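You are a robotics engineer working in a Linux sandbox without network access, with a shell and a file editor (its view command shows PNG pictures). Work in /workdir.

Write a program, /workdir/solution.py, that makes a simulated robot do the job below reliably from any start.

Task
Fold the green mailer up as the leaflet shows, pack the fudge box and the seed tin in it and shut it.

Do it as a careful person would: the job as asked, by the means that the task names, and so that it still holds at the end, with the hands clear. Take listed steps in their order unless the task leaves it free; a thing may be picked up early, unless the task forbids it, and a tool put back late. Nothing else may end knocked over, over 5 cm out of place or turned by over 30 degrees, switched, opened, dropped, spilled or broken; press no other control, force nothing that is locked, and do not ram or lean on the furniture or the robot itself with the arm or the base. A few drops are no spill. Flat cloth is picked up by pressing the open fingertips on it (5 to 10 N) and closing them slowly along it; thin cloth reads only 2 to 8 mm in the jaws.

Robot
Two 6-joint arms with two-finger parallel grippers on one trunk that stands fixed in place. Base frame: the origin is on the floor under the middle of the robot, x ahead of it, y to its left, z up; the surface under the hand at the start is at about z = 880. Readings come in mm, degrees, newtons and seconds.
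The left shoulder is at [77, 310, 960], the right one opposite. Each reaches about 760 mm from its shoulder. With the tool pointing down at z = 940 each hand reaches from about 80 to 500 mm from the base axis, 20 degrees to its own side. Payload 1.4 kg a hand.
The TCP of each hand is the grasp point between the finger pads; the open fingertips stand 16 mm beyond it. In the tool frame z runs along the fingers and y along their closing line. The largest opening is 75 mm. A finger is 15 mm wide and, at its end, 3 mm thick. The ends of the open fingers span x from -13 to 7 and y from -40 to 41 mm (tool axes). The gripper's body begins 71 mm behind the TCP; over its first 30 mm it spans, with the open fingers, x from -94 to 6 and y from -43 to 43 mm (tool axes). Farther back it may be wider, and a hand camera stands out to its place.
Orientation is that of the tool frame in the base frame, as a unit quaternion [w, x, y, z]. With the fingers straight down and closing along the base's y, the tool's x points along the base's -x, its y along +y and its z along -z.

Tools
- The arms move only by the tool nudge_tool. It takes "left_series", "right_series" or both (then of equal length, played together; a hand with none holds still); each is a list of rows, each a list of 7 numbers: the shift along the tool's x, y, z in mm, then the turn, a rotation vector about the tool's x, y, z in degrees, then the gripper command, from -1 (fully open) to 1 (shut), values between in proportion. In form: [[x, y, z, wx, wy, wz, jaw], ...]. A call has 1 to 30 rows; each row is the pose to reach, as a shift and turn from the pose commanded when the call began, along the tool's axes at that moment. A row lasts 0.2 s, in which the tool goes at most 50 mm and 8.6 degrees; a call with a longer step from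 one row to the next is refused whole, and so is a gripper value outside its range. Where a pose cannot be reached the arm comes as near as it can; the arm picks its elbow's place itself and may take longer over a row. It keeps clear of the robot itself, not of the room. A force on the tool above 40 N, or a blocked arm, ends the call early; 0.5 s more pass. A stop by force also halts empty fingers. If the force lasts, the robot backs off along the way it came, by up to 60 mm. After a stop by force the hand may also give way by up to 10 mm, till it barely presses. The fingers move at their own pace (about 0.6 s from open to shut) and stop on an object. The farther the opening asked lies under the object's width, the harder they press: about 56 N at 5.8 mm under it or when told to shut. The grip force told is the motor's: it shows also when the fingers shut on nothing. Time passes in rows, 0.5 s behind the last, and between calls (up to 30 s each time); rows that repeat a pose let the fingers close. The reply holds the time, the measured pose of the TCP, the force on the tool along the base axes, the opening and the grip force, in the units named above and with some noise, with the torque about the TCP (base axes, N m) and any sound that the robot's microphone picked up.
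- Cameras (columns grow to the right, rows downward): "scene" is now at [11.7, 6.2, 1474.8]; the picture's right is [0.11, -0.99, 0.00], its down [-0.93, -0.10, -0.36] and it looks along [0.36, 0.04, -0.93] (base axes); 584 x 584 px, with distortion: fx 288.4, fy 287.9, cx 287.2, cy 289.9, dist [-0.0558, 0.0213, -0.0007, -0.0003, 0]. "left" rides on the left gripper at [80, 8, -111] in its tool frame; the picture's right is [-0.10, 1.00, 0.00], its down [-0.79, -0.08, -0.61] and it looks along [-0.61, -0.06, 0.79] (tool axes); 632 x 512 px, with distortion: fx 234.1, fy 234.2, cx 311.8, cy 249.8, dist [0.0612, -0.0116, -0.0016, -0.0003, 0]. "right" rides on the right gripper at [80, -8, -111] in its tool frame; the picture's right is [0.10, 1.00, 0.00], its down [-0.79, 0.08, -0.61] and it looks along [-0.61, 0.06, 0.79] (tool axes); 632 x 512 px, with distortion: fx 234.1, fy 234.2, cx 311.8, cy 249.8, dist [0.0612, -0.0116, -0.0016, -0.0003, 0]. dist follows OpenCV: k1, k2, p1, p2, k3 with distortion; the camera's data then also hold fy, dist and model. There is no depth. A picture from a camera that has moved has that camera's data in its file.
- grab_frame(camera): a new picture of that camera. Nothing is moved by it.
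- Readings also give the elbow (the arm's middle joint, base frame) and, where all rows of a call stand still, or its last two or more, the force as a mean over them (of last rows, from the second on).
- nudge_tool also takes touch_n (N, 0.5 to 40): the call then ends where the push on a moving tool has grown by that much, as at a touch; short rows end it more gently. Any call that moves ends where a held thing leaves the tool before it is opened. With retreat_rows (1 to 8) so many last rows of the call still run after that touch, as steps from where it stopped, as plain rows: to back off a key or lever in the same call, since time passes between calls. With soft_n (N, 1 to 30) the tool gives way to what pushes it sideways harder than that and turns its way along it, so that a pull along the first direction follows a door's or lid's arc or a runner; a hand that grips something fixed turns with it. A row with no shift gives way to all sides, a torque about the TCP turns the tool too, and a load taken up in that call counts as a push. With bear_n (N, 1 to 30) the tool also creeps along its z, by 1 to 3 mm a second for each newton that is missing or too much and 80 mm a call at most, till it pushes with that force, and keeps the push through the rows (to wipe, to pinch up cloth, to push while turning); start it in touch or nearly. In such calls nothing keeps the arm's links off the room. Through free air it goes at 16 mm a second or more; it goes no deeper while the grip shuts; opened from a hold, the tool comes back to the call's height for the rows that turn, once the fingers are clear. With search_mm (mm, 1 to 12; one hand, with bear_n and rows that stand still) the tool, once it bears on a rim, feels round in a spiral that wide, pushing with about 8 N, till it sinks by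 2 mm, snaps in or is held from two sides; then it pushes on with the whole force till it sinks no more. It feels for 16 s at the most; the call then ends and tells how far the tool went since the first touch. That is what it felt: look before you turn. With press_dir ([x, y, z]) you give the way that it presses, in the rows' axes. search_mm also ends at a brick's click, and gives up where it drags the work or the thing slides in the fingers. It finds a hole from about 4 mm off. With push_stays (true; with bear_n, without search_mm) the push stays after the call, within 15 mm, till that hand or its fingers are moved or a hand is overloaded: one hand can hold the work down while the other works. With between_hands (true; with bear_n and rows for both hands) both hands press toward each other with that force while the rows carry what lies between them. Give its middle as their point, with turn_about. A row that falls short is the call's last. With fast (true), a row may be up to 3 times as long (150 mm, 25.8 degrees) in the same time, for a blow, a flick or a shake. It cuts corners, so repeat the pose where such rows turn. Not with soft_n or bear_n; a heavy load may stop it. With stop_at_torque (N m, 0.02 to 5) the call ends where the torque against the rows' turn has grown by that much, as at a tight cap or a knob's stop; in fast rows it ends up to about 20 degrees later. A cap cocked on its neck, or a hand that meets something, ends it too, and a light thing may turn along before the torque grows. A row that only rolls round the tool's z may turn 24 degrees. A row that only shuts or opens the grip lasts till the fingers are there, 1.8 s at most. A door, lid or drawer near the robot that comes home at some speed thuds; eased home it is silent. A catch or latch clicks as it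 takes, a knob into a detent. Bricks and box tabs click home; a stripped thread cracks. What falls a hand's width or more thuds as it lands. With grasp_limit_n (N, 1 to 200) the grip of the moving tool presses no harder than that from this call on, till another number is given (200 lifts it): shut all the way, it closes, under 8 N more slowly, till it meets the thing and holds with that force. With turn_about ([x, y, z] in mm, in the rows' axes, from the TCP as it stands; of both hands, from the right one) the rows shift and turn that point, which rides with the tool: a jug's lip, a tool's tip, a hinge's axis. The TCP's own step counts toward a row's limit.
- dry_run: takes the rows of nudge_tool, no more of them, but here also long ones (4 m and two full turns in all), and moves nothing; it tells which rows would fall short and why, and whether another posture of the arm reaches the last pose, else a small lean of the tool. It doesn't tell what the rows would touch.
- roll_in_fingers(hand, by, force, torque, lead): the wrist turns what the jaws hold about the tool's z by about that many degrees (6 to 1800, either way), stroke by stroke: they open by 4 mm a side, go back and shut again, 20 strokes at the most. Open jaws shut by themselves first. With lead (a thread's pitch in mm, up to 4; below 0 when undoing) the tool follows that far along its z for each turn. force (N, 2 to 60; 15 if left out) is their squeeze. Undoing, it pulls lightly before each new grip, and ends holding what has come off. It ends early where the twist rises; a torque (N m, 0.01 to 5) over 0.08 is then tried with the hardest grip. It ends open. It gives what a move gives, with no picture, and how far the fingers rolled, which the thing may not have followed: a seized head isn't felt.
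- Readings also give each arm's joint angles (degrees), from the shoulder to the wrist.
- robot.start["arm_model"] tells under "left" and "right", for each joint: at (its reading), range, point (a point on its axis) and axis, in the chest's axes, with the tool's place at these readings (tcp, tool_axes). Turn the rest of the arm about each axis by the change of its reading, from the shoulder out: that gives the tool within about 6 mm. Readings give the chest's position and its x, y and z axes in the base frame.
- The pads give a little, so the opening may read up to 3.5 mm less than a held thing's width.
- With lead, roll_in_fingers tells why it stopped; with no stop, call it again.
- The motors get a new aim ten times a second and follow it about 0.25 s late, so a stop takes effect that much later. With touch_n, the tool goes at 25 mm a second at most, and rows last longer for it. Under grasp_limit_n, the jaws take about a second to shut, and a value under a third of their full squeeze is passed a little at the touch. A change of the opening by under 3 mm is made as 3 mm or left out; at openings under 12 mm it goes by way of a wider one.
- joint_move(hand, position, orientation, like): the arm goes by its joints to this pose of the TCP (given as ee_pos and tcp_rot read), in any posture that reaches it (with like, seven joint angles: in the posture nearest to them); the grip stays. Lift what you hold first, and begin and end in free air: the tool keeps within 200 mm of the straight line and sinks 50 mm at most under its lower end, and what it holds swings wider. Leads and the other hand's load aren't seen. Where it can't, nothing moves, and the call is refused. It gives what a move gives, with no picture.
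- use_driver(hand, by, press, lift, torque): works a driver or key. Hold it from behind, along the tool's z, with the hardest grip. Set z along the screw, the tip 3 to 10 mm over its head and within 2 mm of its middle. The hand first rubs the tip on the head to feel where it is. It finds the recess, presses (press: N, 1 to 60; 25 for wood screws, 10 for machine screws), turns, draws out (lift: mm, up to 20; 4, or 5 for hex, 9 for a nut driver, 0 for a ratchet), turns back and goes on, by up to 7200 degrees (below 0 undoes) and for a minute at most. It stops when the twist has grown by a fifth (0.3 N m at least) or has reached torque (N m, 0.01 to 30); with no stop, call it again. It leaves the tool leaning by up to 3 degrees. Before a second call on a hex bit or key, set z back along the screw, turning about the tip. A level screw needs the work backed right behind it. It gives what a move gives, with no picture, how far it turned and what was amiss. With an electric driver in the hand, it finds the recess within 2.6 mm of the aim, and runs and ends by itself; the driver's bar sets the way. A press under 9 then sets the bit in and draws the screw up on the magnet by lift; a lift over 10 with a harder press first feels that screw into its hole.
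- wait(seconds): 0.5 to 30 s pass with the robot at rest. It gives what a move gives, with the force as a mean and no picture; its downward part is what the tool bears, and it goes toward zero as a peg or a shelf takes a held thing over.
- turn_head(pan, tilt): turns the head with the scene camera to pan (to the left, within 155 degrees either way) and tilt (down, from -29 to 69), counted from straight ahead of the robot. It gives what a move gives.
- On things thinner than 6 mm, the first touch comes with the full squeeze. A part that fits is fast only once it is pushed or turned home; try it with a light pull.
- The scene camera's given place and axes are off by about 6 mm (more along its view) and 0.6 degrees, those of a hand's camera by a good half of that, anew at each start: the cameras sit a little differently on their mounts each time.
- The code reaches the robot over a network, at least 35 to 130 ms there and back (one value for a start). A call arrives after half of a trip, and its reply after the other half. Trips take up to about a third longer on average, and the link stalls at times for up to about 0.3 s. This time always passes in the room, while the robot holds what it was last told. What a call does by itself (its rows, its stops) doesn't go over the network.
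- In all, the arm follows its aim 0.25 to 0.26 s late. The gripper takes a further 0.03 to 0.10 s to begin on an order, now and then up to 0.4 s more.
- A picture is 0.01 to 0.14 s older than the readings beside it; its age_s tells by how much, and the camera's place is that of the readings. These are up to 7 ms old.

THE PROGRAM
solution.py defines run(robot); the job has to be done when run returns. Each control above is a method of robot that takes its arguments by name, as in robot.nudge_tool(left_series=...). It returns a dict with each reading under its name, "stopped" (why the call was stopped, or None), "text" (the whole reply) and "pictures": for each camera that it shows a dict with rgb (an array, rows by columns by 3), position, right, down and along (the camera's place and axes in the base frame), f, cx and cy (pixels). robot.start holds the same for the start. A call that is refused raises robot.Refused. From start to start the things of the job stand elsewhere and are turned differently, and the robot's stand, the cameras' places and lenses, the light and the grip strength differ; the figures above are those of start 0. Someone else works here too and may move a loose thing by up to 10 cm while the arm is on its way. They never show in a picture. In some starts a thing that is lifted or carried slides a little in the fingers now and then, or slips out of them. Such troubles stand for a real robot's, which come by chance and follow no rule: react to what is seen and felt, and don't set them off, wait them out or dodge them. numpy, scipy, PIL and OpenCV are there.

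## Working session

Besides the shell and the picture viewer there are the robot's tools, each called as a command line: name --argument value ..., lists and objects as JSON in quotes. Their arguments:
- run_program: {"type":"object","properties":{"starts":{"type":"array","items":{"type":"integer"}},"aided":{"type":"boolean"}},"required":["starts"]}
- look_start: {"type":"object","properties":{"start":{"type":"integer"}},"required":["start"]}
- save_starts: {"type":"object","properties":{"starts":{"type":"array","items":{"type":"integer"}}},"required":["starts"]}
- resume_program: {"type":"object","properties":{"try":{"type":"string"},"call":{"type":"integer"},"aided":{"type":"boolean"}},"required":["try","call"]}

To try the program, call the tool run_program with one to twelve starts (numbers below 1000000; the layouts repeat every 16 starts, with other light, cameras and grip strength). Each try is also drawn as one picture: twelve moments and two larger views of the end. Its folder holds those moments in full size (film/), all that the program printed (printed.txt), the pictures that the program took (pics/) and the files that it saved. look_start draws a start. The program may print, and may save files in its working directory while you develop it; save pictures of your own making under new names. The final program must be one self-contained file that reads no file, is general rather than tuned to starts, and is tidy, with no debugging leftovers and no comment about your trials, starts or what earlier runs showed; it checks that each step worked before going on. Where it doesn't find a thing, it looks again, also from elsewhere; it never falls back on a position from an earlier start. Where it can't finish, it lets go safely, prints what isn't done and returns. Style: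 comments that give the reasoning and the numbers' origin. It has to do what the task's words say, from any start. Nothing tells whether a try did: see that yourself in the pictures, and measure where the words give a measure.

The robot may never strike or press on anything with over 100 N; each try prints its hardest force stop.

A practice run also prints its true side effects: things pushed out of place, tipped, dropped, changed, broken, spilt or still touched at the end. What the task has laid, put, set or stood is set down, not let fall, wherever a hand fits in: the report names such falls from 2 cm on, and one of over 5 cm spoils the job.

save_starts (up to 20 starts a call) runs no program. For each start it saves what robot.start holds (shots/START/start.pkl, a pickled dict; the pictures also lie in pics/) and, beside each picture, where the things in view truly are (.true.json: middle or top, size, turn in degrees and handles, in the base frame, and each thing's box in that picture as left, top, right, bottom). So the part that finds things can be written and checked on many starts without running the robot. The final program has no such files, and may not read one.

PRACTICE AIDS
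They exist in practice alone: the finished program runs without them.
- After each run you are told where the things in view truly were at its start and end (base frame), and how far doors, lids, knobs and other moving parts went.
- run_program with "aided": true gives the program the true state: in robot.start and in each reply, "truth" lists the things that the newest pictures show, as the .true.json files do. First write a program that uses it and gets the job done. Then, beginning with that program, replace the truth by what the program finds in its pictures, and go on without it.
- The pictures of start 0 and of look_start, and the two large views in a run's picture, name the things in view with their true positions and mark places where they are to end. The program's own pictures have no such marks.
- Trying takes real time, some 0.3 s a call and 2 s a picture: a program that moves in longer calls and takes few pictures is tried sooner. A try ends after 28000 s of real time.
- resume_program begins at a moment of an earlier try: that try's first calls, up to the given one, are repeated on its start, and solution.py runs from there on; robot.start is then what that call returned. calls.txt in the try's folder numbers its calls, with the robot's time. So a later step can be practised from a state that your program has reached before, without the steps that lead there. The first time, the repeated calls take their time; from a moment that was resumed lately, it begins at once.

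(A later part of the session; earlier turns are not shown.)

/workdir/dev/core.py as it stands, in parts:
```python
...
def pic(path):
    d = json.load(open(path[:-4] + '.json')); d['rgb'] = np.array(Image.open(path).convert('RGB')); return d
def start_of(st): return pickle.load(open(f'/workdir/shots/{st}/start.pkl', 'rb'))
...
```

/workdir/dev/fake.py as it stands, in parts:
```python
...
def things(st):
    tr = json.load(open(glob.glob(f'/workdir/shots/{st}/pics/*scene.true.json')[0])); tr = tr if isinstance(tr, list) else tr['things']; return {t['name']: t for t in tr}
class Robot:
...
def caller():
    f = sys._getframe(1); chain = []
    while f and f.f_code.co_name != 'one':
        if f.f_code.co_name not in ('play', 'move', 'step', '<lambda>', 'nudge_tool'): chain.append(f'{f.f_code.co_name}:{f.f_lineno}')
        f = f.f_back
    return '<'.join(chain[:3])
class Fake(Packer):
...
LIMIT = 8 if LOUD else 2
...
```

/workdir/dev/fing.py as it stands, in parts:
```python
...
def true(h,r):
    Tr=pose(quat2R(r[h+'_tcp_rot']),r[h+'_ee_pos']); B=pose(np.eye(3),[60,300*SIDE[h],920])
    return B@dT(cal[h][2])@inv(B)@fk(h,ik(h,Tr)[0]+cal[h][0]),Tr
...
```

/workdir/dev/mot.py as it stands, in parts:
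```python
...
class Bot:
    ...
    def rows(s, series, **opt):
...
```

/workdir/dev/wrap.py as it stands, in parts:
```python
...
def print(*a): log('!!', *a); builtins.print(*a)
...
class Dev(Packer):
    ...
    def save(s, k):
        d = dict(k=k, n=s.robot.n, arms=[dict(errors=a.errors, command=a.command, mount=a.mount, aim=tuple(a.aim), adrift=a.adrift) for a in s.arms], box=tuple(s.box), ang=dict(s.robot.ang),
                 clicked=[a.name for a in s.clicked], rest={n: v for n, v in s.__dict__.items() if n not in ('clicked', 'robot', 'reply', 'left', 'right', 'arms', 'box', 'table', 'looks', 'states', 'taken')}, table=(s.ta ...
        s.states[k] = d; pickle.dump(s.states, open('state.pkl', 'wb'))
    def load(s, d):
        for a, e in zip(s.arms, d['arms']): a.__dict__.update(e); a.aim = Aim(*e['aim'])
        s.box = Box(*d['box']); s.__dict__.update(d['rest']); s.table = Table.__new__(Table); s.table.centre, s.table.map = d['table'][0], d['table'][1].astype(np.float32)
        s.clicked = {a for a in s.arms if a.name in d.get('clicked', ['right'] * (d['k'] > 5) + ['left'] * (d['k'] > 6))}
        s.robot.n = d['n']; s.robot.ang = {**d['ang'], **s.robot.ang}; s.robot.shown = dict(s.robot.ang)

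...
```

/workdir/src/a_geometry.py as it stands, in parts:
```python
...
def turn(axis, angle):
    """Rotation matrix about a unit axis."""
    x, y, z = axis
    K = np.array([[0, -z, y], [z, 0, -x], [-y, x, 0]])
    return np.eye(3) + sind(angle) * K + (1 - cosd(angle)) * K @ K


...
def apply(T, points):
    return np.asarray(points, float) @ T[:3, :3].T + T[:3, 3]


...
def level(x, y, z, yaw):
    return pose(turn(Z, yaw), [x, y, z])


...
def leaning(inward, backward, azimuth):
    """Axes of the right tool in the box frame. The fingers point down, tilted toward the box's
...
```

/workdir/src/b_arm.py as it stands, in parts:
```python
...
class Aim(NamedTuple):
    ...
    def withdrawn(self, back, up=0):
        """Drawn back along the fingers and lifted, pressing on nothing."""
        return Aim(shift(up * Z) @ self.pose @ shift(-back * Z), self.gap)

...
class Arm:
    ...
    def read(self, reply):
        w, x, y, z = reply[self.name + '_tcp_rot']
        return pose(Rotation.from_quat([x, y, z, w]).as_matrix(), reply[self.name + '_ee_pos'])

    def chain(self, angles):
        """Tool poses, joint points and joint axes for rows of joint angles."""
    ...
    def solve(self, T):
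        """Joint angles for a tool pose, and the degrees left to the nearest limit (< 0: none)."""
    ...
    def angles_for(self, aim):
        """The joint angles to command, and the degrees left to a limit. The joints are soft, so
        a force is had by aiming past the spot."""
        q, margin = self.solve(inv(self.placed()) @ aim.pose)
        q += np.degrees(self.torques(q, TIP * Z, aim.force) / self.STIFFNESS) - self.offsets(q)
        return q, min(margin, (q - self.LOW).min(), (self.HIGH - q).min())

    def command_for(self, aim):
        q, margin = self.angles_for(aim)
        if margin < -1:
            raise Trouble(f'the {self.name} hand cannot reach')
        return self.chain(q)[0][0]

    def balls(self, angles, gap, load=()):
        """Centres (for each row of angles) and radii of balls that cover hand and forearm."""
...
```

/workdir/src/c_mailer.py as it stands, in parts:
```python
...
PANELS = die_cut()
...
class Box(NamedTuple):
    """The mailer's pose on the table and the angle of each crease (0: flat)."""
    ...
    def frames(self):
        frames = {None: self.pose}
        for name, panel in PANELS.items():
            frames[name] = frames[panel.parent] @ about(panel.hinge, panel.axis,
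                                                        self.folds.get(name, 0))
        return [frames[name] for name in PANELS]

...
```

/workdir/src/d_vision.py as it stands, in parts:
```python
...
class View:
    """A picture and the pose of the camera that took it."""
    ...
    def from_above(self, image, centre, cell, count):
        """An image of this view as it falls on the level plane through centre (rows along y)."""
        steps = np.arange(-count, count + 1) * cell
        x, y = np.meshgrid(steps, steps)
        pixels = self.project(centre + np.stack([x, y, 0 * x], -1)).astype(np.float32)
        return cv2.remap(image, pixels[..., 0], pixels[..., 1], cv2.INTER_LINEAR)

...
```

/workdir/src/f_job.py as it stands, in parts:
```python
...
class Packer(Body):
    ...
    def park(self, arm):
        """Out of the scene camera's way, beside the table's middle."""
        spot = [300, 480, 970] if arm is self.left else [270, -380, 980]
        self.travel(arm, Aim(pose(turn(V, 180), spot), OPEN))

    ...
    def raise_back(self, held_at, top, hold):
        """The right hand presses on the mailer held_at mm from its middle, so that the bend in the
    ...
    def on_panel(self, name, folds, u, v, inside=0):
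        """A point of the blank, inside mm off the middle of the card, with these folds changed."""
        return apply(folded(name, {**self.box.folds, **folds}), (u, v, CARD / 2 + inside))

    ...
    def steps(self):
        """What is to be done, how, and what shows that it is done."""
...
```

```bash
cd /workdir/dev; export OMP_NUM_THREADS=1 OPENBLAS_NUM_THREADS=1; dev=1; ./L 076_start39 0 2 190 | cut -c1-190 | tail -42 | head -30; python3 - <<'EOF'
from PIL import Image
import glob
a=Image.open('/workdir/runs/076_start39/pics/006_scene.png'); b=Image.open(glob.glob('/workdir/runs/076_start45/pics/00[1-9]_scene.png')[0])
im=Image.new('RGB',(1168,584)); im.paste(a,(0,0)); im.paste(b,(584,0)); im.save('/tmp/v.png')
EOF
```

```text
   look 74 approach moved[ 3.8 -1.8 -0.5] err[-0.2 -2.8 -0.5] TILT=6/0
[75 116] raise_back:1250 r[57 -37 -4] d[-12 5 9] F[4 -2 29] w0.0 M[360 185 741]-90
[76 118] raise_back:1251 l[-107 237 51] d[0 0 0] F[3 -7 2] w74.8 M[365 188 742]-92 BA=10 LW=4
   >> stopped in row 7 (left hand): the force on the tool passed its limit at 40 N
[77 120]  l[-109 238 52] d[1 -1 -1] F[3 -6 2] w74.7 r[20 -34 37] d[25 2 -32] F[0 -1 -2] w0.0
[78 122] release:875 l[-156 210 75] d[1 -2 4] F[0 1 -2] w74.7 M[350 196 746]-86/2
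[79 124] release:875 r[55 -30 92] d[20 -2 -30] F[-5 4 -1] w38.0
   look 85 step moved[-10.9 -14.4   6.3] err[ 0.4 -3.1 -0.2] TILT=8/0 BA=8/8 LI=-1/-0 LW=0/2
   look 89 approach moved[-0.6  0.7 -0. ] err[-0.2 -2.5 -0.2] TILT=8/0
[90 138] pinch:1019<hold_front r[52 -69 82] d[21 -1 -34] F[-1 1 0] w1.9 M[353 198 751]-85/8 FR=82
[91 139] hold_front:1100<slide r[51 -66 67] d[24 -2 -35] F[1 1 0] w1.9 M[362 193 744]-90/2 FR=88
[92 140] hold_front:1102<slide r[53 -68 62] d[22 0 -32] F[0 2 10] w1.9 M[361 191 742]-90 FR=90
[93 142] release:875<slide r[91 -67 115] d[12 -4 -27] F[-4 3 -1] w38.0 M[362 191 751]-90/8 FR=86
   look 98 approach moved[-1.9  1.  -0.5] err[-0.9 -1.  -0.5] TILT=8/0
[99 150] raise_back:1250 r[52 -36 3] d[-7 4 2] F[0 1 5] w0.0 M[361 191 741]-90
[100 155] raise_back:1251 l[-77 82 171] d[7 -7 6] F[-5 7 -2] w75.0 M[354 194 756]-89/13 BA=54 LW=25 LI=7
[101 158] raise_back:1255 l[-146 166 141] d[2 -2 3] F[3 -4 0] w74.8 M[351 195 744]-86/2 BA=32 LW=18 LI=3
[102 160] raise_back:1256 r[30 -30 114] d[15 -2 -34] F[-3 3 0] w0.0 M[345 192 748]-85/4 BA=26
   look 107 step moved[ 16.  -67.7  17.8] err[ 0.4 -4.1  0.3] TILT=19/0 BA=18/19 LI=1/0 LW=10/13
   look 111 approach moved[-0.5 -0.2  0.1] err[-0.1 -4.3  0.4] TILT=19/0
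[112 173] pinch:1019<hold_front r[84 -92 101] d[16 -2 -30] F[1 -1 0] w2.0 M[316 183 762]-74/18 FR=69
[113 175] hold_front:1100<slide r[52 -68 66] d[23 0 -34] F[5 -1 1] w2.0 M[361 199 744]-90/2 FR=88
[114 175] hold_front:1102<slide r[55 -69 60] d[20 1 -30] F[5 -3 3] w2.0 M[359 196 742]-90 FR=90
[115 177] release:875<slide r[88 -65 116] d[15 -6 -28] F[-5 2 -1] w38.0 M[362 196 762]-90/17 FR=84
   look 120 approach moved[-5.8 -3.9 -0.2] err[ 0.2 -5.9 -0.2] TILT=17/0
[121 185] raise_back:1250 r[50 -36 2] d[-5 4 3] F[3 -2 6] w0.0 M[359 196 741]-90 BA=17
[122 190] raise_back:1251 l[-73 77 173] d[3 -2 4] F[-5 5 -1] w75.0 M[350 200 753]-86/10 BA=61 LW=20 LI=6
[123 193] raise_back:1255 l[-146 166 143] d[2 -1 2] F[4 -6 -1] w74.8 M[349 200 742]-85 BA=36 LW=18 LI=3
[124 194] raise_back:1256 r[31 -28 113] d[14 -4 -33] F[-5 5 -2] w0.0 M[343 197 746]-84/2 BA=31
   look 129 step moved[ 15.8 -62.5  19.2] err[-0.4 -6.7  0.1] TILT=21/0 FR=89/84 BA=22/22 LI=-0/0 LFE=-0/-10 LW=12/13
```

View /tmp/v.png

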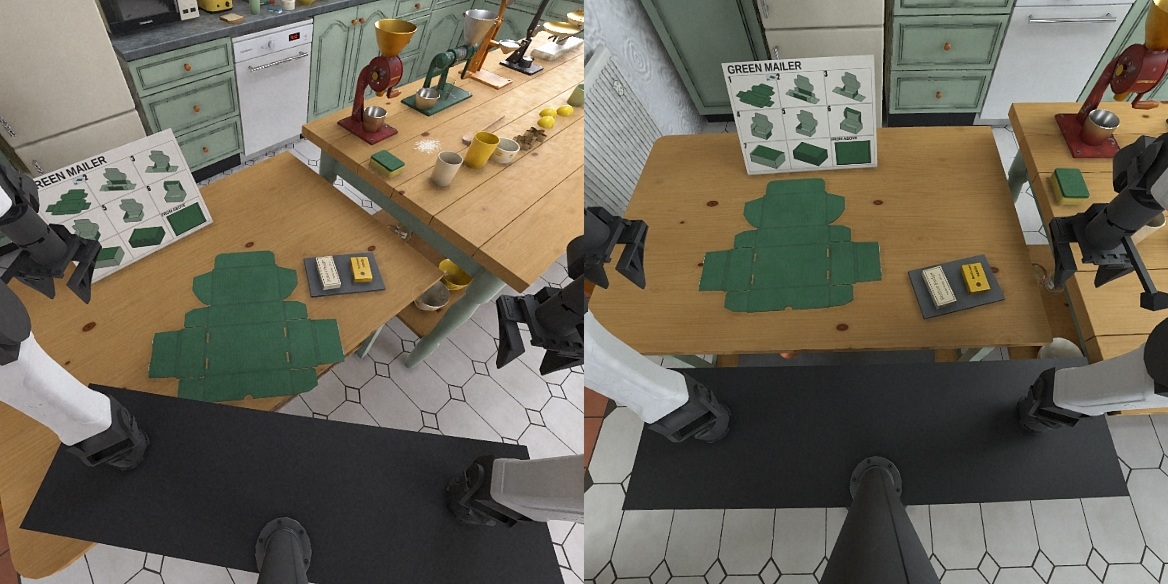

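```bash
cd /workdir/dev; export OMP_NUM_THREADS=1 OPENBLAS_NUM_THREADS=1; python3 - <<'EOF'
import json,glob
for st in range(16):
    tr=json.load(open(glob.glob(f'/workdir/shots/{st}/pics/*scene.true.json')[0])); tr = tr if isinstance(tr, list) else tr['things']
    if st==0: print([t['name'] for t in tr if 'now' not in t]); print([t for t in tr if 'leaf' in t['name']])
    print(st, [(t['name'][:8], t.get('centre') or t.get('top'), t.get('yaw')) for t in tr if 'now' not in t and t['name'] not in ('fudge box','seed tin')][:6])
EOF
python3 - <<'EOF'
from PIL import Image
import glob
im=Image.new('RGB',(1600,1600))
for st in range(16):
    im.paste(Image.open(glob.glob(f'/workdir/shots/{st}/pics/*scene.png')[0]).resize((400,400),Image.LANCZOS),(st%4*400,st//4*400))
im.save('/tmp/v.png')
EOF
```

```text
['green mailer', 'fudge box', 'green mailer inside', 'seed tin', 'coffee bean beaker', 'sponge', 'gift board']
[]
0 [('green ma', [352.0, 92.0, 741.0], -76.0), ('green ma', [356.0, 93.0, 743.0], -76.0), ('coffee b', [390.0, -600.0, 920.0], 90.0), ('sponge', [535.0, -505.0, 896.0], None), ('gift boa', [515.0, -227.0, 744.0], 91.0)]
1 [('green ma', [369.0, 151.0, 741.0], -92.0), ('green ma', [373.0, 151.0, 743.0], -92.0), ('coffee b', [390.0, -600.0, 920.0], 90.0), ('sponge', [535.0, -505.0, 896.0], None)]
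2 [('green ma', [428.0, 110.0, 741.0], -31.0), ('green ma', [430.0, 114.0, 743.0], -31.0), ('gift boa', [444.0, -314.0, 744.0], 62.0)]
3 [('green ma', [331.0, 84.0, 741.0], -59.0), ('green ma', [335.0, 86.0, 743.0], -59.0), ('coffee b', [340.0, -650.0, 920.0], 90.0), ('sponge', [485.0, -555.0, 896.0], None)]
4 [('green ma', [484.0, 166.0, 741.0], -62.0), ('green ma', [487.0, 168.0, 743.0], -62.0), ('coffee b', [440.0, -700.0, 920.0], 90.0), ('sponge', [585.0, -605.0, 896.0], None), ('gift boa', [525.0, -340.0, 744.0], 21.0)]
5 [('green ma', [310.0, 138.0, 741.0], -79.0), ('green ma', [314.0, 138.0, 743.0], -79.0), ('coffee b', [390.0, -650.0, 920.0], 90.0), ('sponge', [535.0, -555.0, 896.0], None)]
6 [('green ma', [430.0, 118.0, 741.0], -112.0), ('green ma', [434.0, 117.0, 743.0], -112.0), ('coffee b', [440.0, -700.0, 920.0], 90.0), ('gift boa', [444.0, -305.0, 744.0], -79.0), ('sponge', [585.0, -605.0, 896.0], None)]
7 [('green ma', [334.0, 149.0, 741.0], -77.0), ('green ma', [338.0, 150.0, 743.0], -77.0)]
8 [('green ma', [329.0, 183.0, 741.0], -98.0), ('green ma', [333.0, 183.0, 743.0], -98.0), ('coffee b', [340.0, -650.0, 920.0], 90.0), ('sponge', [485.0, -555.0, 896.0], None)]
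9 [('green ma', [213.0, 495.0, 741.0], -12.0), ('green ma', [214.0, 499.0, 743.0], -12.0)]
10 [('green ma', [365.0, 118.0, 741.0], -105.0), ('green ma', [369.0, 117.0, 743.0], -105.0), ('coffee b', [440.0, -600.0, 920.0], 90.0), ('sponge', [585.0, -505.0, 896.0], None)]
11 [('green ma', [336.0, 166.0, 741.0], -106.0), ('green ma', [340.0, 165.0, 743.0], -106.0), ('coffee b', [390.0, -700.0, 920.0], 90.0), ('sponge', [535.0, -605.0, 896.0], None), ('gift boa', [530.0, -289.0, 744.0], -128.0)]
12 [('green ma', [440.0, 82.0, 741.0], -68.0), ('green ma', [444.0, 84.0, 743.0], -68.0), ('coffee b', [390.0, -650.0, 920.0], 90.0), ('sponge', [535.0, -555.0, 896.0], None), ('gift boa', [467.0, -242.0, 744.0], -107.0), ('grounds ', [720.0, -680.0, 920.0], 90.0)]
13 [('green ma', [466.0, 216.0, 741.0], -88.0), ('green ma', [470.0, 217.0, 743.0], -88.0), ('gift boa', [391.0, -222.0, 744.0], 13.0)]
14 [('green ma', [367.0, 2.0, 741.0], -93.0), ('green ma', [371.0, 1.0, 743.0], -93.0), ('coffee b', [440.0, -700.0, 920.0], 90.0)]
15 [('green ma', [346.0, 95.0, 741.0], -83.0), ('green ma', [350.0, 96.0, 743.0], -83.0), ('coffee b', [440.0, -600.0, 920.0], 90.0)]
```

View /tmp/v.png

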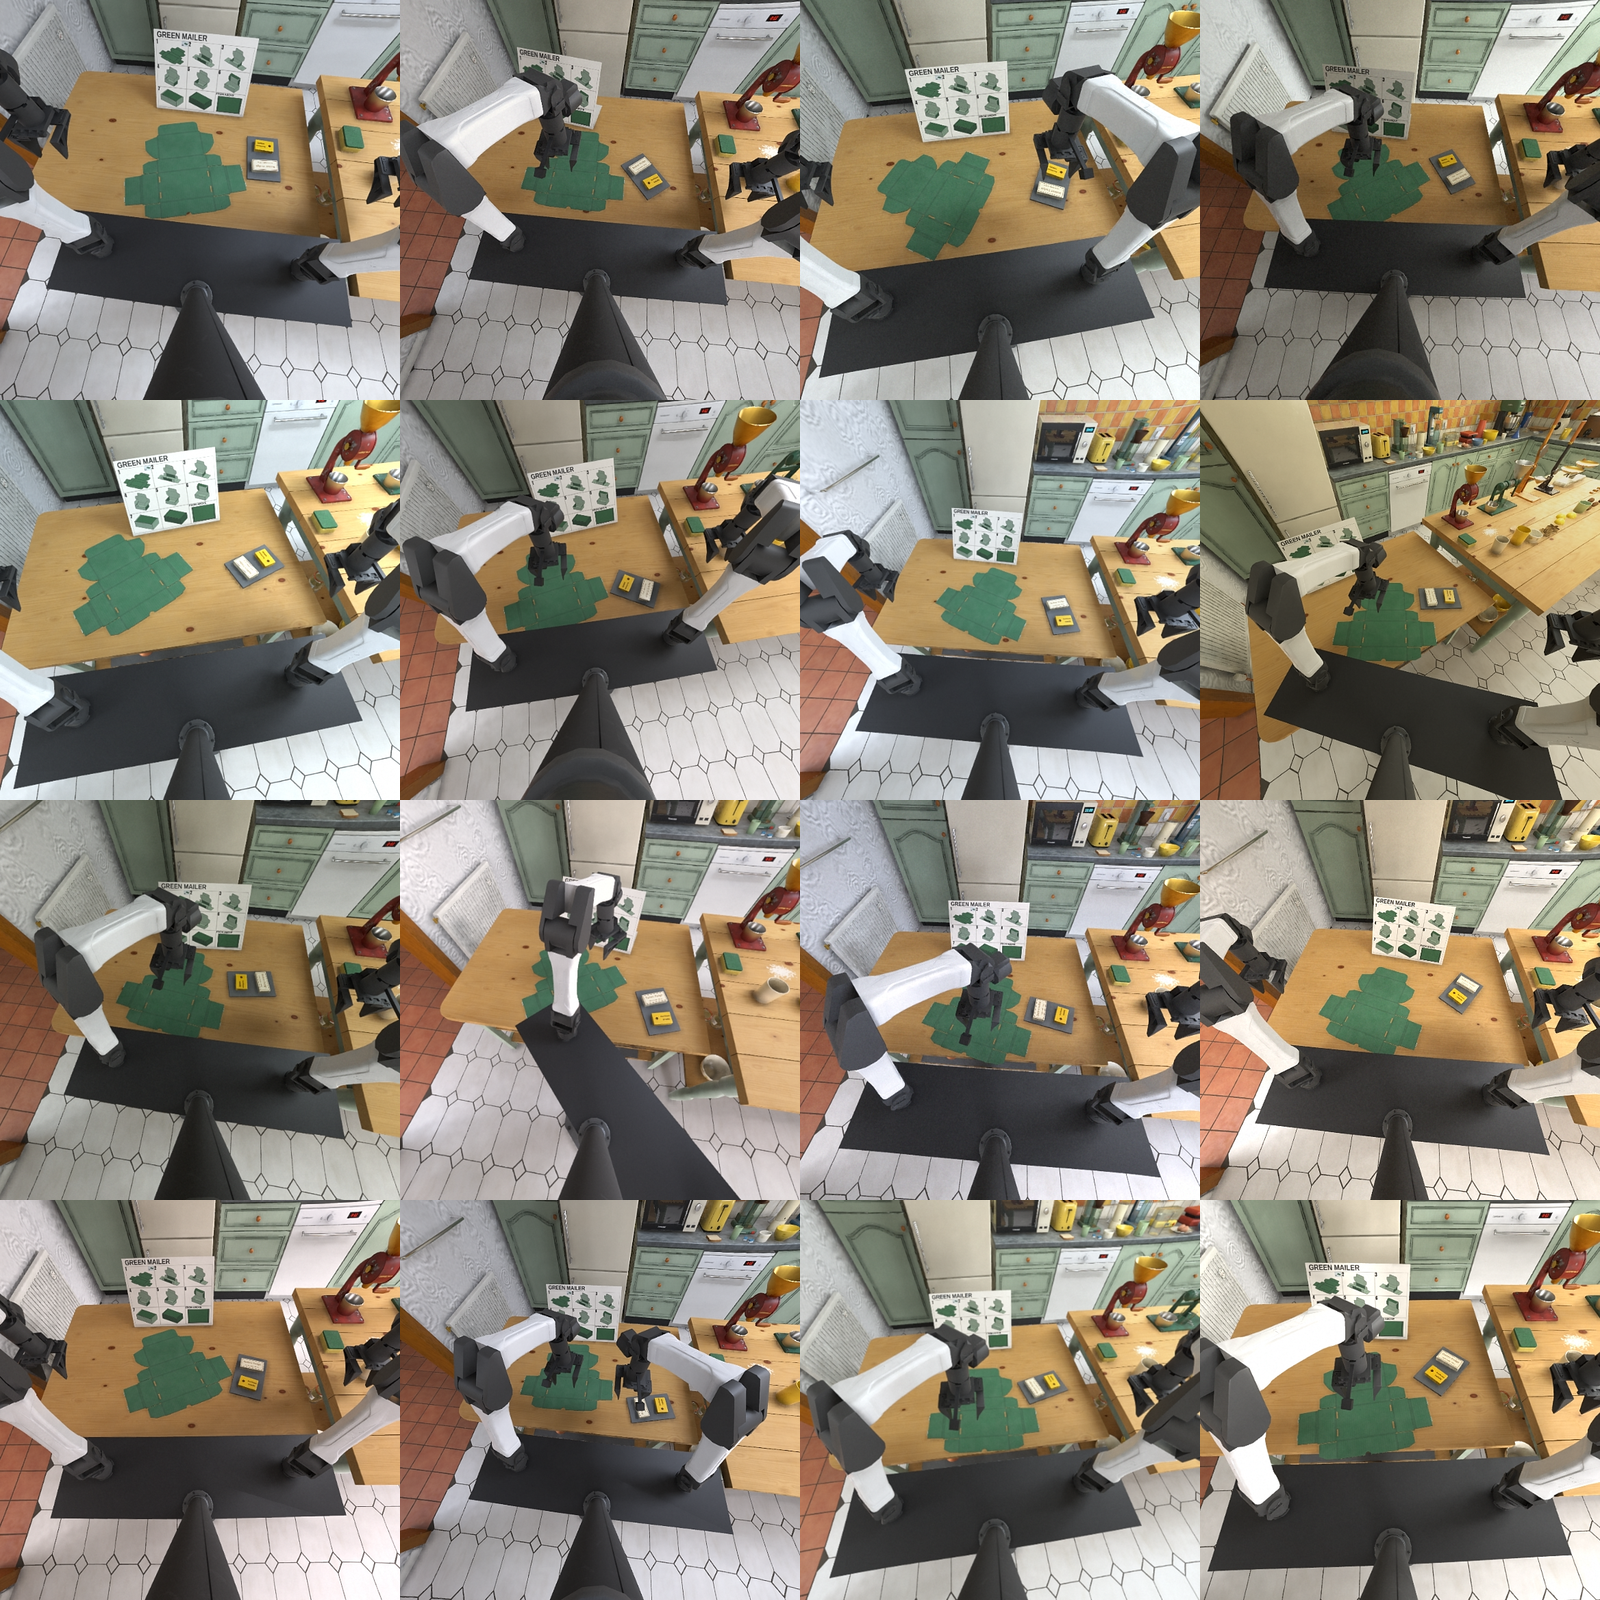

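```bash
cd /workdir/dev; export OMP_NUM_THREADS=1 OPENBLAS_NUM_THREADS=1; cat > map7.py <<'EOF'
import sys; A=sys.argv[1:]; sys.argv=sys.argv[:1]
exec(open('fake.py').read().split("LIMIT = 8")[0]); LIMIT=-99
ims=[]
for st in (7,9):
    OUT=['']; p=Fake(Robot(st)); m=things(st)['green mailer']; blank=Box(level(*m['centre'][:2],740,m['yaw']),{})
    ds = [d for d in sorted(glob.glob('/workdir/runs/*_start*')) if int(d.split('start')[1]) % 16 == st and len(glob.glob(d + '/pics/00[1-9]_scene.png')) and d>'/workdir/runs/048']
    print(ds[-1:]); v = View(pic(glob.glob(ds[-1] + '/pics/00[1-9]_scene.png')[0]) if ds else start_of(st)['pictures']['scene'])
    c=np.array([400,150,740.]); im=v.from_above(v.rgb,c,1.5,400).astype(np.uint8).copy()
    px=lambda q: tuple(int(t) for t in (np.asarray(q)[:2]-c[:2])/1.5+400)
    if st==7:
        p.box=Box(level(360,186,740,-90),{'front':85}); p.slide=lambda *a:None
        play=p.play; R=[]
        def rec(rows,**o):
            if 'travel' not in caller(): R.extend(rows.get(p.left,[]))
            return play(rows,**o)
        p.play=rec
        for a in p.arms: p.park(a)
        p.raise_back(45,76,0)
        for aim in R[6:7]:
            (cs,),r=p.left.balls(p.left.solve(aim.pose)[0],75)
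            for q,rr in zip(cs,r): cv2.circle(im,px(q),int(rr/1.5),(255,0,0),1)
            print(np.c_[cs,r][cs[:,0].argsort()[-6:]])
        for F,pn in zip(p.box.frames(),PANELS.values()): cv2.polylines(im,[np.array([px(q) for q in apply(F,pn.corners)])],True,(255,255,255),1)
    for x in range(0,900,100):
        for y in range(-400,800,100): cv2.circle(im,px((x,y)),2,(0,0,255) if y else (255,0,255),-1)
    ims.append(np.rot90(im[::-1],1))
Image.fromarray(np.hstack(ims)).save('/tmp/v.png')
EOF
python3 map7.py
```

```text
['/workdir/runs/076_start39']
[[591.4 251.  829.5   7. ]
 [591.5 366.7 836.   19. ]
 [596.2 355.3 862.3  19. ]
 [607.  388.9 810.9  19. ]
 [611.7 377.5 837.1  19. ]
 [616.5 366.2 863.4  19. ]]
[]
```

View /tmp/v.png

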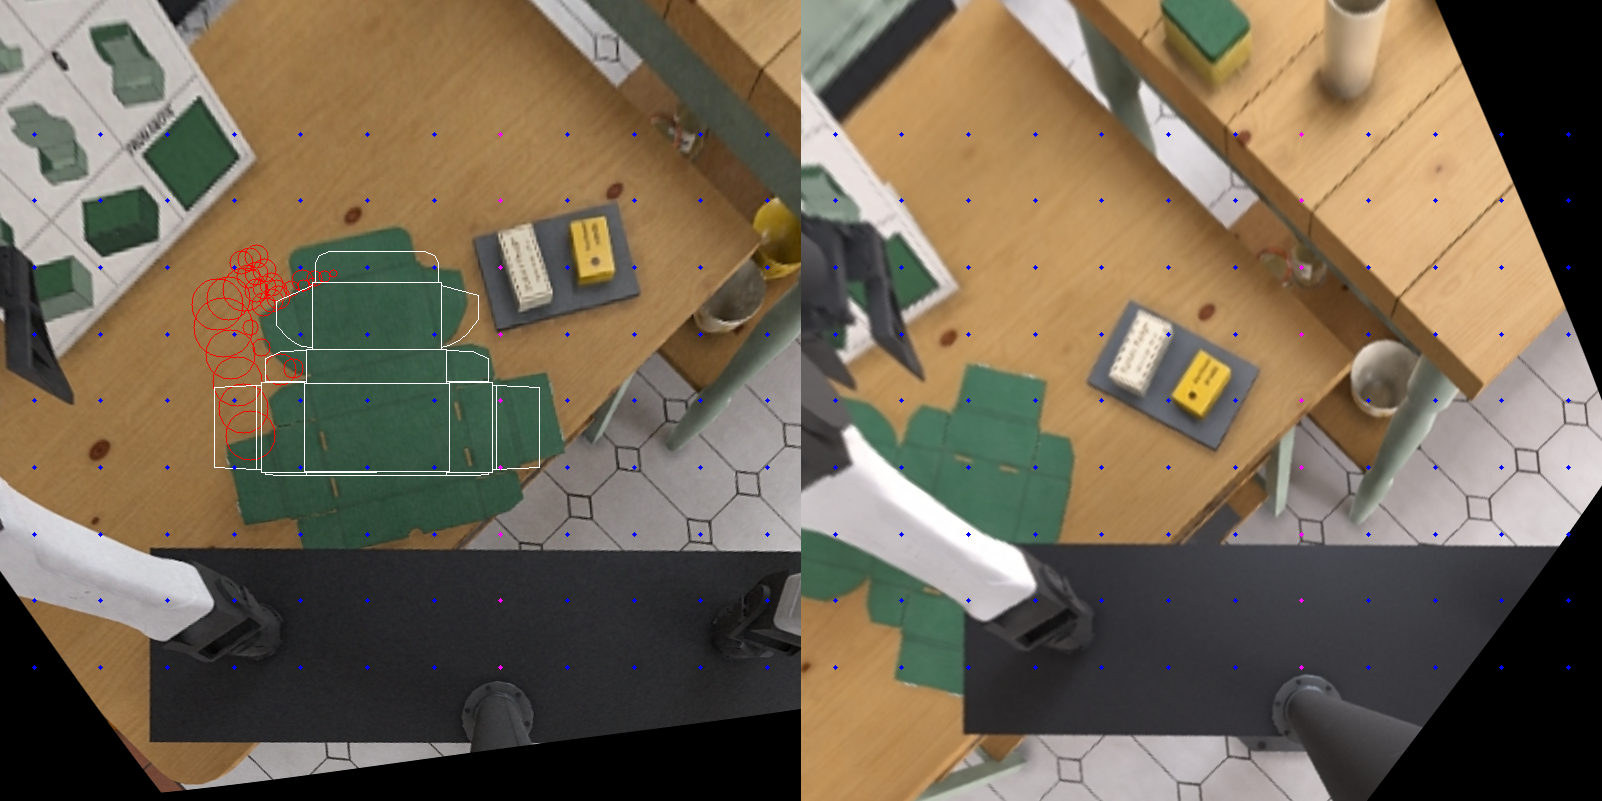

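```bash
cd /workdir/dev; export OMP_NUM_THREADS=1 OPENBLAS_NUM_THREADS=1; cat > site.py <<'EOF'
"""site.py step x,y,yaw ... : least joint margins in a step at given sites"""
import sys; A=sys.argv[1:]; sys.argv=sys.argv[:1]
exec(open('fake.py').read().split("LIMIT = 8")[0]); LIMIT=-99
FOLDS=[]
def prep():
    global OUT, find_good
    OUT=['']; p=Fake(Robot(0)); p.box=Box(level(360,130,740,-90),{}); p.travel=lambda arm,goal,load=(): setattr(arm,'aim',goal) or setattr(arm,'command',arm.command_for(goal)); p.slide=lambda *a:None; p.centre_tray=lambda:None; p.free_way=lambda *a:()
    return p
p=prep(); p.pack=lambda *a:None
for k,(w,a,d) in enumerate(p.steps()):
    FOLDS.append(dict(p.box.folds))
    if k==3: p.box=Box(level(390,130,740,-90),p.box.folds)
    if k==7: p.box=Box(level(385,55,740,-90),p.box.folds)
    a()
for k in map(int,A[0].split(',')):
  for s in A[1:]:
    x,y,yaw=map(float,s.split(',')); p=prep(); p.box=Box(level(x,y,740,yaw),FOLDS[k]); low={}
    for arm in p.arms:
        def cf(aim,arm=arm):
            q,m=arm.angles_for(aim); mm=np.minimum(q-arm.LOW,arm.HIGH-q); j=mm.argmin()+1 if mm.min()<m+1.5 else 0
            if m<low.get(arm.name,(99,))[0]: low[arm.name]=(round(m),f'q{j}',caller().split('<')[1:])
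            return arm.chain(q)[0][0]
        arm.command_for=cf
    try: p.steps()[k][1]()
    except Trouble as e: low['x']=e
    print(k,s,low)
EOF
python3 site.py 1,2 360,130,-90 360,160,-90 360,190,-90 380,190,-90 340,190,-90 360,190,-100 360,190,-80 360,220,-90| cut -c1-200
```

```text
1 360,130,-90 {'right': (60, 'q4', ['approach:37', 'raise_back:398']), 'left': (25, 'q5', ['raise_back:406', '', 'module>:24'])}
1 360,160,-90 {'right': (58, 'q4', ['approach:37', 'raise_back:398']), 'left': (24, 'q5', ['raise_back:406', '', 'module>:24'])}
1 360,190,-90 {'right': (51, 'q0', ['raise_back:407', '', 'module>:24']), 'left': (11, 'q0', ['approach:37', 'raise_back:398'])}
1 380,190,-90 {'right': (41, 'q0', ['approach:37', 'raise_back:398']), 'left': (1, 'q0', ['raise_back:402', '', 'module>:24'])}
1 340,190,-90 {'right': (58, 'q4', ['approach:37', 'raise_back:398']), 'left': (22, 'q0', ['raise_back:402', '', 'module>:24'])}
1 360,190,-100 {'right': (62, 'q4', ['raise_back:407', '', 'module>:24']), 'left': (-21, 'q0', ['approach:37', 'raise_back:398'])}
1 360,190,-80 {'right': (36, 'q0', ['approach:37', 'raise_back:398']), 'left': (24, 'q5', ['raise_back:406', '', 'module>:24'])}
1 360,220,-90 {'right': (36, 'q0', ['raise_back:407', '', 'module>:24']), 'left': (-2, 'q0', ['raise_back:402', '', 'module>:24'])}
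2 360,130,-90 {'right': (55, 'q3', ['raise_back:401', '', 'module>:24']), 'left': (22, 'q3', ['raise_back:402', '', 'module>:24'])}
2 360,160,-90 {'right': (59, 'q3', ['raise_back:401', '', 'module>:24']), 'left': (11, 'q6', ['raise_back:406', '', 'module>:24'])}
2 360,190,-90 {'right': (63, 'q4', ['raise_back:407', '', 'module>:24']), 'left': (-3, 'q6', ['raise_back:402', '', 'module>:24'])}
2 380,190,-90 {'right': (60, 'q4', ['raise_back:407', '', 'module>:24']), 'left': (2, 'q6', ['raise_back:406', '', 'module>:24'])}
2 340,190,-90 {'right': (59, 'q3', ['raise_back:407', '', 'module>:24']), 'left': (-8, 'q6', ['raise_back:402', '', 'module>:24'])}
2 360,190,-100 {'right': (52, 'q3', ['raise_back:401', '', 'module>:24']), 'left': (-18, 'q0', ['raise_back:402', '', 'module>:24'])}
2 360,190,-80 {'right': (50, 'q4', ['approach:37', 'raise_back:398']), 'left': (17, 'q6', ['raise_back:402', '', 'module>:24'])}
2 360,220,-90 {'right': (62, 'q4', ['approach:37', 'raise_back:398']), 'left': (-12, 'q6', ['raise_back:406', '', 'module>:24'])}
```

```bash
cd /workdir/dev; export OMP_NUM_THREADS=1 OPENBLAS_NUM_THREADS=1; mv site.py sites.py; sed -i "s/caller().split('<')\[1:\])/(caller().split('<')+[''])[1])/" sites.py; python3 sites.py 2 360,160,-85 360,190,-75 350,200,-75 360,220,-75 360,100,-90 360,100,-95| cut -c1-200; python3 sites.py 3,4,5,6 390,130,-90 390,170,-90 390,170,-83 390,190,-90 390,190,-80 370,190,-80 360,130,-90 420,130,-90 390,100,-90 390,130,-80 390,130,-100| cut -c1-200;  python3 sites.py 9,10 385,55,-90 385,80,-90 385,30,-90 410,55,-90 360,55,-90 385,55,-82 385,55,-98 | cut -c1-200
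```

```text
2 360,160,-85 {'right': (57, 'q4', 'raise_back:407'), 'left': (21, 'q3', 'raise_back:402')}
2 360,190,-75 {'right': (43, 'q4', 'approach:37'), 'left': (13, 'q3', 'raise_back:402')}
2 350,200,-75 {'right': (45, 'q4', 'raise_back:407'), 'left': (16, 'q3', 'raise_back:406')}
2 360,220,-75 {'right': (42, 'q4', 'approach:37'), 'left': (11, 'q6', 'raise_back:402')}
2 360,100,-90 {'right': (52, 'q3', 'raise_back:401'), 'left': (16, 'q3', 'raise_back:406')}
2 360,100,-95 {'right': (46, 'q3', 'raise_back:407'), 'left': (23, 'q5', 'raise_back:402')}
3 390,130,-90 {'right': (64, 'q4', 'release:190'), 'left': (38, 'q4', 'fold_ears:431')}
3 390,170,-90 {'right': (62, 'q4', 'approach:37'), 'left': (31, 'q4', 'fold_ears:431')}
3 390,170,-83 {'right': (58, 'q4', 'approach:37'), 'left': (39, 'q4', 'fold_ears:431')}
3 390,190,-90 {'right': (61, 'q4', 'release:190'), 'left': (28, 'q4', 'fold_ears:431')}
3 390,190,-80 {'right': (55, 'q4', 'release:190'), 'left': (39, 'q4', 'fold_ears:431')}
3 370,190,-80 {'right': (57, 'q4', 'approach:37'), 'left': (35, 'q3', 'fold_ears:428')}
3 360,130,-90 {'right': (60, 'q3', 'pinch:143'), 'left': (37, 'q3', 'fold_ears:428')}
3 420,130,-90 {'right': (61, 'q4', 'release:190'), 'left': (35, 'q4', 'fold_ears:431')}
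3 390,100,-90 {'right': (60, 'q3', 'pinch:143'), 'left': (34, 'q6', 'fold_ears:428')}
3 390,130,-80 {'right': (58, 'q4', 'release:190'), 'left': (29, 'q3', 'fold_ears:428')}
3 390,130,-100 {'right': (63, 'q3', 'approach:37'), 'left': (25, 'q4', 'fold_ears:431')}
4 390,130,-90 {'left': (36, 'q3', 'release:190'), 'right': (32, 'q6', 'fold_ears:428')}
4 390,170,-90 {'left': (26, 'q6', 'approach:37'), 'right': (37, 'q6', 'fold_ears:428')}
4 390,170,-83 {'left': (31, 'q3', 'hold_front:229'), 'right': (29, 'q6', 'approach:37')}
4 390,190,-90 {'left': (21, 'q6', 'approach:37'), 'right': (39, 'q6', 'fold_ears:428')}
4 390,190,-80 {'left': (30, 'q3', 'release:190'), 'right': (28, 'q6', 'fold_ears:428')}
4 370,190,-80 {'left': (25, 'q3', 'pinch:143'), 'right': (29, 'q6', 'approach:37')}
4 360,130,-90 {'left': (29, 'q3', 'release:190'), 'right': (27, 'q3', 'fold_ears:428')}
4 420,130,-90 {'left': (36, 'q6', 'pinch:143'), 'right': (31, 'q6', 'fold_ears:428')}
4 390,100,-90 {'left': (37, 'q3', 'release:190'), 'right': (28, 'q6', 'approach:37')}
4 390,130,-80 {'left': (31, 'q3', 'release:190'), 'right': (19, 'q6', 'approach:37')}
4 390,130,-100 {'left': (22, 'q6', 'pinch:143'), 'right': (26, 'q3', 'fold_ears:428')}
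5 390,130,-90 {'left': (23, 'q3', 'raise_side:479'), 'right': (36, 'q3', 'raise_side:479')}
5 390,170,-90 {'left': (23, 'q3', 'raise_side:479'), 'right': (36, 'q3', 'raise_side:472')}
5 390,170,-83 {'left': (18, 'q3', 'raise_side:470'), 'right': (39, 'q4', 'release:190')}
5 390,190,-90 {'left': (19, 'q6', 'raise_side:479'), 'right': (33, 'q0', 'roll_over:499')}
5 390,190,-80 {'left': (17, 'q3', 'raise_side:470'), 'right': (32, 'q0', 'roll_over:500')}
5 370,190,-80 {'left': (13, 'q3', 'raise_side:470'), 'right': (38, 'q4', 'release:190')}
5 360,130,-90 {'left': (16, 'q3', 'raise_side:479'), 'right': (28, 'q3', 'raise_side:472')}
5 420,130,-90 {'left': (30, 'q3', 'raise_side:479'), 'right': (40, 'q5', 'approach:37')}
5 390,100,-90 {'left': (22, 'q3', 'raise_side:470'), 'right': (36, 'q3', 'raise_side:479')}
5 390,130,-80 {'left': (15, 'q3', 'raise_side:479'), 'right': (36, 'q5', 'approach:37')}
5 390,130,-100 {'left': (20, 'q6', 'raise_side:470'), 'right': (17, 'q3', 'raise_side:472')}
6 390,130,-90 {'right': (43, 'q4', 'approach:37'), 'left': (22, 'q4', 'watch:56')}
6 390,170,-90 {'right': (37, 'q4', 'release:190'), 'left': (16, 'q4', 'push_wing_back:562')}
6 390,170,-83 {'right': (39, 'q4', 'release:190'), 'left': (26, 'q4', 'watch:56')}
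6 390,190,-90 {'right': (34, 'q4', 'release:190'), 'left': (11, 'q4', 'push_wing_back:562')}
6 390,190,-80 {'right': (36, 'q4', 'release:190'), 'left': (22, 'q4', 'watch:56')}
6 370,190,-80 {'right': (38, 'q4', 'release:190'), 'left': (20, 'q4', 'watch:56')}
6 360,130,-90 {'right': (43, 'q4', 'release:190'), 'left': (20, 'q4', 'watch:56')}
6 420,130,-90 {'right': (41, 'q4', 'release:190'), 'left': (23, 'q4', 'watch:56')}
6 390,100,-90 {'right': (47, 'q4', 'release:190'), 'left': (30, 'q4', 'watch:56')}
6 390,130,-80 {'right': (45, 'q4', 'release:190'), 'left': (22, 'q4', 'watch:56')}
6 390,130,-100 {'right': (39, 'q4', 'release:190'), 'left': (9, 'q4', 'push_wing_back:562')}
9 385,55,-90 {'left': (6, 'q4', 'pinch:143'), 'right': (12, 'q4', 'fold_lid_edges:751')}
9 385,80,-90 {'left': (1, 'q4', 'approach:37'), 'right': (12, 'q4', 'fold_lid_edges:751')}
9 385,30,-90 {'left': (3, 'q6', 'fold_flap:705'), 'right': (13, 'q4', 'fold_lid_edges:751')}
9 410,55,-90 {'left': (1, 'q4', 'take_wing:723'), 'right': (10, 'q4', 'fold_lid_edges:749')}
9 360,55,-90 {'left': (8, 'q6', 'fold_flap:705'), 'right': (7, 'q4', 'fold_lid_edges:751')}
9 385,55,-82 {'left': (-3, 'q6', 'fold_flap:709'), 'right': (-7, 'q4', 'approach:37')}
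9 385,55,-98 {'left': (-20, 'q4', 'take_wing:723'), 'right': (9, 'q4', 'fold_lid_edges:749')}
10 385,55,-90 {'left': (28, 'q3', 'shut:806'), 'right': (12, 'q0', 'approach:37')}
10 385,80,-90 {'left': (24, 'q3', 'shut:808'), 'right': (10, 'q0', 'shut:810')}
10 385,30,-90 {'left': (33, 'q3', 'shut:808'), 'right': (14, 'q0', 'approach:37')}
10 410,55,-90 {'left': (32, 'q3', 'shut:806'), 'right': (-4, 'q0', 'shut:810')}
10 360,55,-90 {'left': (25, 'q3', 'shut:808'), 'right': (29, 'q0', 'shut:810')}
10 385,55,-82 {'left': (32, 'q3', 'shut:808'), 'right': (-16, 'q0', 'shut:810')}
10 385,55,-98 {'left': (26, 'q3', 'shut:808'), 'right': (38, 'q5', 'shut:806')}
```

```bash
cd /workdir/dev; export OMP_NUM_THREADS=1 OPENBLAS_NUM_THREADS=1; cat > o1.py <<'EOF'
import sys; sys.argv=sys.argv[:1]
exec(open('fake.py').read().split("LIMIT = 8")[0]); LIMIT=-99
p=Fake(Robot(0)); F={'back':89,'front':89}
def mar(arm,aims):
    best=(99,0)
    for aim in aims:
        q,m=arm.angles_for(aim); mm=np.minimum(q-arm.LOW,arm.HIGH-q); j=mm.argmin()+1 if mm.min()<m+1.5 else 0
        best=min(best,(m,j))
    return f'{best[0]:4.0f}q{best[1]}'
S=[(385,55,-90),(385,55,-98),(385,55,-82),(370,55,-90),(370,55,-98),(370,55,-82),(400,75,-95),(370,35,-85),(370,75,-95)]
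print(S)
def table(name,f,opts):
    for o in opts:
        row=''
        for s in S:
            p.box=Box(level(s[0],s[1],740,s[2]),F); arm,aims=f(*o); row+=mar(arm,aims)+' '
        print(name,str(o).ljust(16),row)
def fork(arm,lean,az,lids=()):
    arm=getattr(p,arm)
    def k(u,i,lid=0): return p.aim(arm,p.on_panel('lid',{'lid':lid},u,193.5,i),turn(U,lid-1)@leaning(lean,0,az),62)
    return arm,[k(180,-48),k(140,-48),k(100,8),k(68,2),k(160,0)]+[k(68,2,l) for l in lids]
table('fork',fork,[('left',l,a) for a in (0,180) for l in (45,55,65,75,85)]+[('right',l,a,(46,)) for a in (180,) for l in (55,65,75,85)])
def flap(lean,az):
    g=p.aim(p.left,p.on_panel('flap',{},60,286.5),turn(U,-1)@leaning(lean,0,az)); return p.left,[g,g.withdrawn(60)]
table('flap',flap,[(l,a) for a in (0,180) for l in (40,50,60,70,80)])
def push(lean,back,az):
    def jaws(angle,gap=58,force=0,radius=48):
        tilt=turn(U,-1); axes=tilt@leaning(lean,back,az); finger=p.on_panel('flap',{'flap':angle},18,261.5+radius,-3)+6*Z
        return p.aim(p.left,finger+gap/2*axes[:,1],axes,gap,-force*(turn(U,angle)@tilt)[:,1])
    return p.left,[jaws(-28,radius=100),jaws(-28)]+[jaws(a,58,5) for a in (8,55,90,120)]+[jaws(40,62,radius=85)]
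table('push',push,[(l,b,a) for a in (0,) for l in (45,55,65) for b in (0,10,20)]+[(55,10,10),(55,10,-10),(55,20,10),(55,20,-10),(55,10,180),(55,20,180)])
EOF
python3 o1.py
```

```text
[(385, 55, -90), (385, 55, -98), (385, 55, -82), (370, 55, -90), (370, 55, -98), (370, 55, -82), (400, 75, -95), (370, 35, -85), (370, 75, -95)]
fork ('left', 45, 0)    17q4   -1q4   15q6   20q4    4q4   15q6   -3q4   14q6    7q4 
fork ('left', 55, 0)    13q4  -11q4   15q6   15q4   -3q4   16q6  -16q4   15q6   -0q4 
fork ('left', 65, 0)     4q4  -25q4   14q6    7q4  -17q4   15q6  -25q4   13q6  -12q4 
fork ('left', 75, 0)   -12q4  -36q4    9q6   -8q4  -36q4    9q6  -36q4    7q6  -37q4 
fork ('left', 85, 0)   -46q4  -53q4  -20q6  -35q4  -53q4  -20q6  -54q4  -24q6  -54q4 
fork ('left', 45, 180)   17q4    1q4   30q4   19q4    5q4   30q6   -1q4   30q4    8q4 
fork ('left', 55, 180)   12q4   -8q4   24q6   15q6   -3q4   23q6  -10q4   25q6   -0q4 
fork ('left', 65, 180)    3q4  -29q4   15q6    4q6  -16q4   14q6  -29q4   16q6  -13q4 
fork ('left', 75, 180)  -14q4  -42q4    0q6  -13q6  -42q4   -1q6  -42q4    1q6  -34q4 
fork ('left', 85, 180)  -46q4  -62q4  -33q6  -42q6  -62q4  -34q6  -62q4  -32q6  -62q4 
fork ('right', 55, 180, (46,))   30q3   26q3   16q4   27q3   23q3   20q4   33q3   24q4   27q3 
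fork ('right', 65, 180, (46,))   23q5   22q4   13q4   23q5   19q4   18q4   24q5   21q4   22q4 
fork ('right', 75, 180, (46,))   13q5    9q4    2q4   13q5    6q4    8q4   14q5   10q6    9q4 
fork ('right', 85, 180, (46,))    3q5   -6q4  -41q4   -0q4   -9q4  -35q4    1q4  -26q4   -5q4 
flap (40, 0)             9q4   -3q4   12q6   11q4    0q4   12q6   -4q4   12q6    2q4 
flap (50, 0)            12q4   -2q4   13q6   13q4    1q4   13q6   -3q4   13q6    2q4 
flap (60, 0)            13q4   -4q4   13q6   14q4   -2q4   13q6   -6q4   12q6   -1q4 
flap (70, 0)             9q4  -11q4    9q6   11q4   -8q4    9q6  -13q4    8q6   -7q4 
flap (80, 0)            -3q4  -27q4   -5q6   -2q4  -23q4   -5q6  -29q4   -8q6  -22q4 
flap (40, 180)           4q4  -10q4   14q4    6q4   -5q4   16q4  -11q4   15q4   -3q4 
flap (50, 180)           7q4   -8q4   20q4    9q4   -4q4   21q4   -9q4   21q4   -3q4 
flap (60, 180)           8q4  -10q4   25q4   10q4   -7q4   26q4  -12q4   26q4   -6q4 
flap (70, 180)           5q4  -19q4   18q5    6q4  -15q4   18q5  -20q4   18q5  -14q4 
flap (80, 180)         -11q4  -38q4    8q5   -9q4  -34q4    8q5  -40q4    8q5  -32q4 
push (45, 0, 0)         -3q4  -18q0    3q6    5q4  -14q4    2q6  -20q0    2q6  -15q4 
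push (45, 10, 0)         9q6   -1q4   -1q6    9q6    8q4   -1q6   -6q4   -1q6   12q4 
push (45, 20, 0)         6q6   16q6   -3q6    5q6   15q6   -4q6   16q6   -4q6   15q6 
push (55, 0, 0)         10q4  -12q4    1q6   13q6  -12q4    1q6  -13q4    0q6   -2q4 
push (55, 10, 0)         9q6    6q4   -3q6    9q6   14q4   -3q6    5q4   -3q6   16q4 
push (55, 20, 0)         5q6   16q6   -6q6    4q6   16q6   -6q6   17q6   -6q6   16q6 
push (65, 0, 0)         12q6  -11q4   -4q6   12q6   -0q4   -4q6  -11q4   -5q6    4q4 
push (65, 10, 0)         7q6   11q0   -8q6    6q6   18q4   -8q6    9q0   -9q6   20q4 
push (65, 20, 0)         2q6   17q6  -11q6    1q6   16q6  -11q6   18q6  -12q6   17q6 
push (55, 10, 10)       -1q6   12q4  -13q6   -1q6   11q6  -13q6   10q4  -14q6   12q6 
push (55, 10, -10)      19q6    1q4    7q6   18q6   10q4    7q6   -4q4    7q6   14q4 
push (55, 20, 10)       -5q6    7q6  -16q6   -6q6    6q6  -16q6    7q6  -17q6    7q6 
push (55, 20, -10)      15q6   19q0    4q6   14q6   25q6    4q6   17q0    4q6   26q6 
push (55, 10, 180)      31q4   18q4   41q5   33q4   21q4   41q5   16q4   41q5   22q4 
push (55, 20, 180)      41q5   34q4   42q3   42q5   37q4   39q3   34q4   42q3   37q5 
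```

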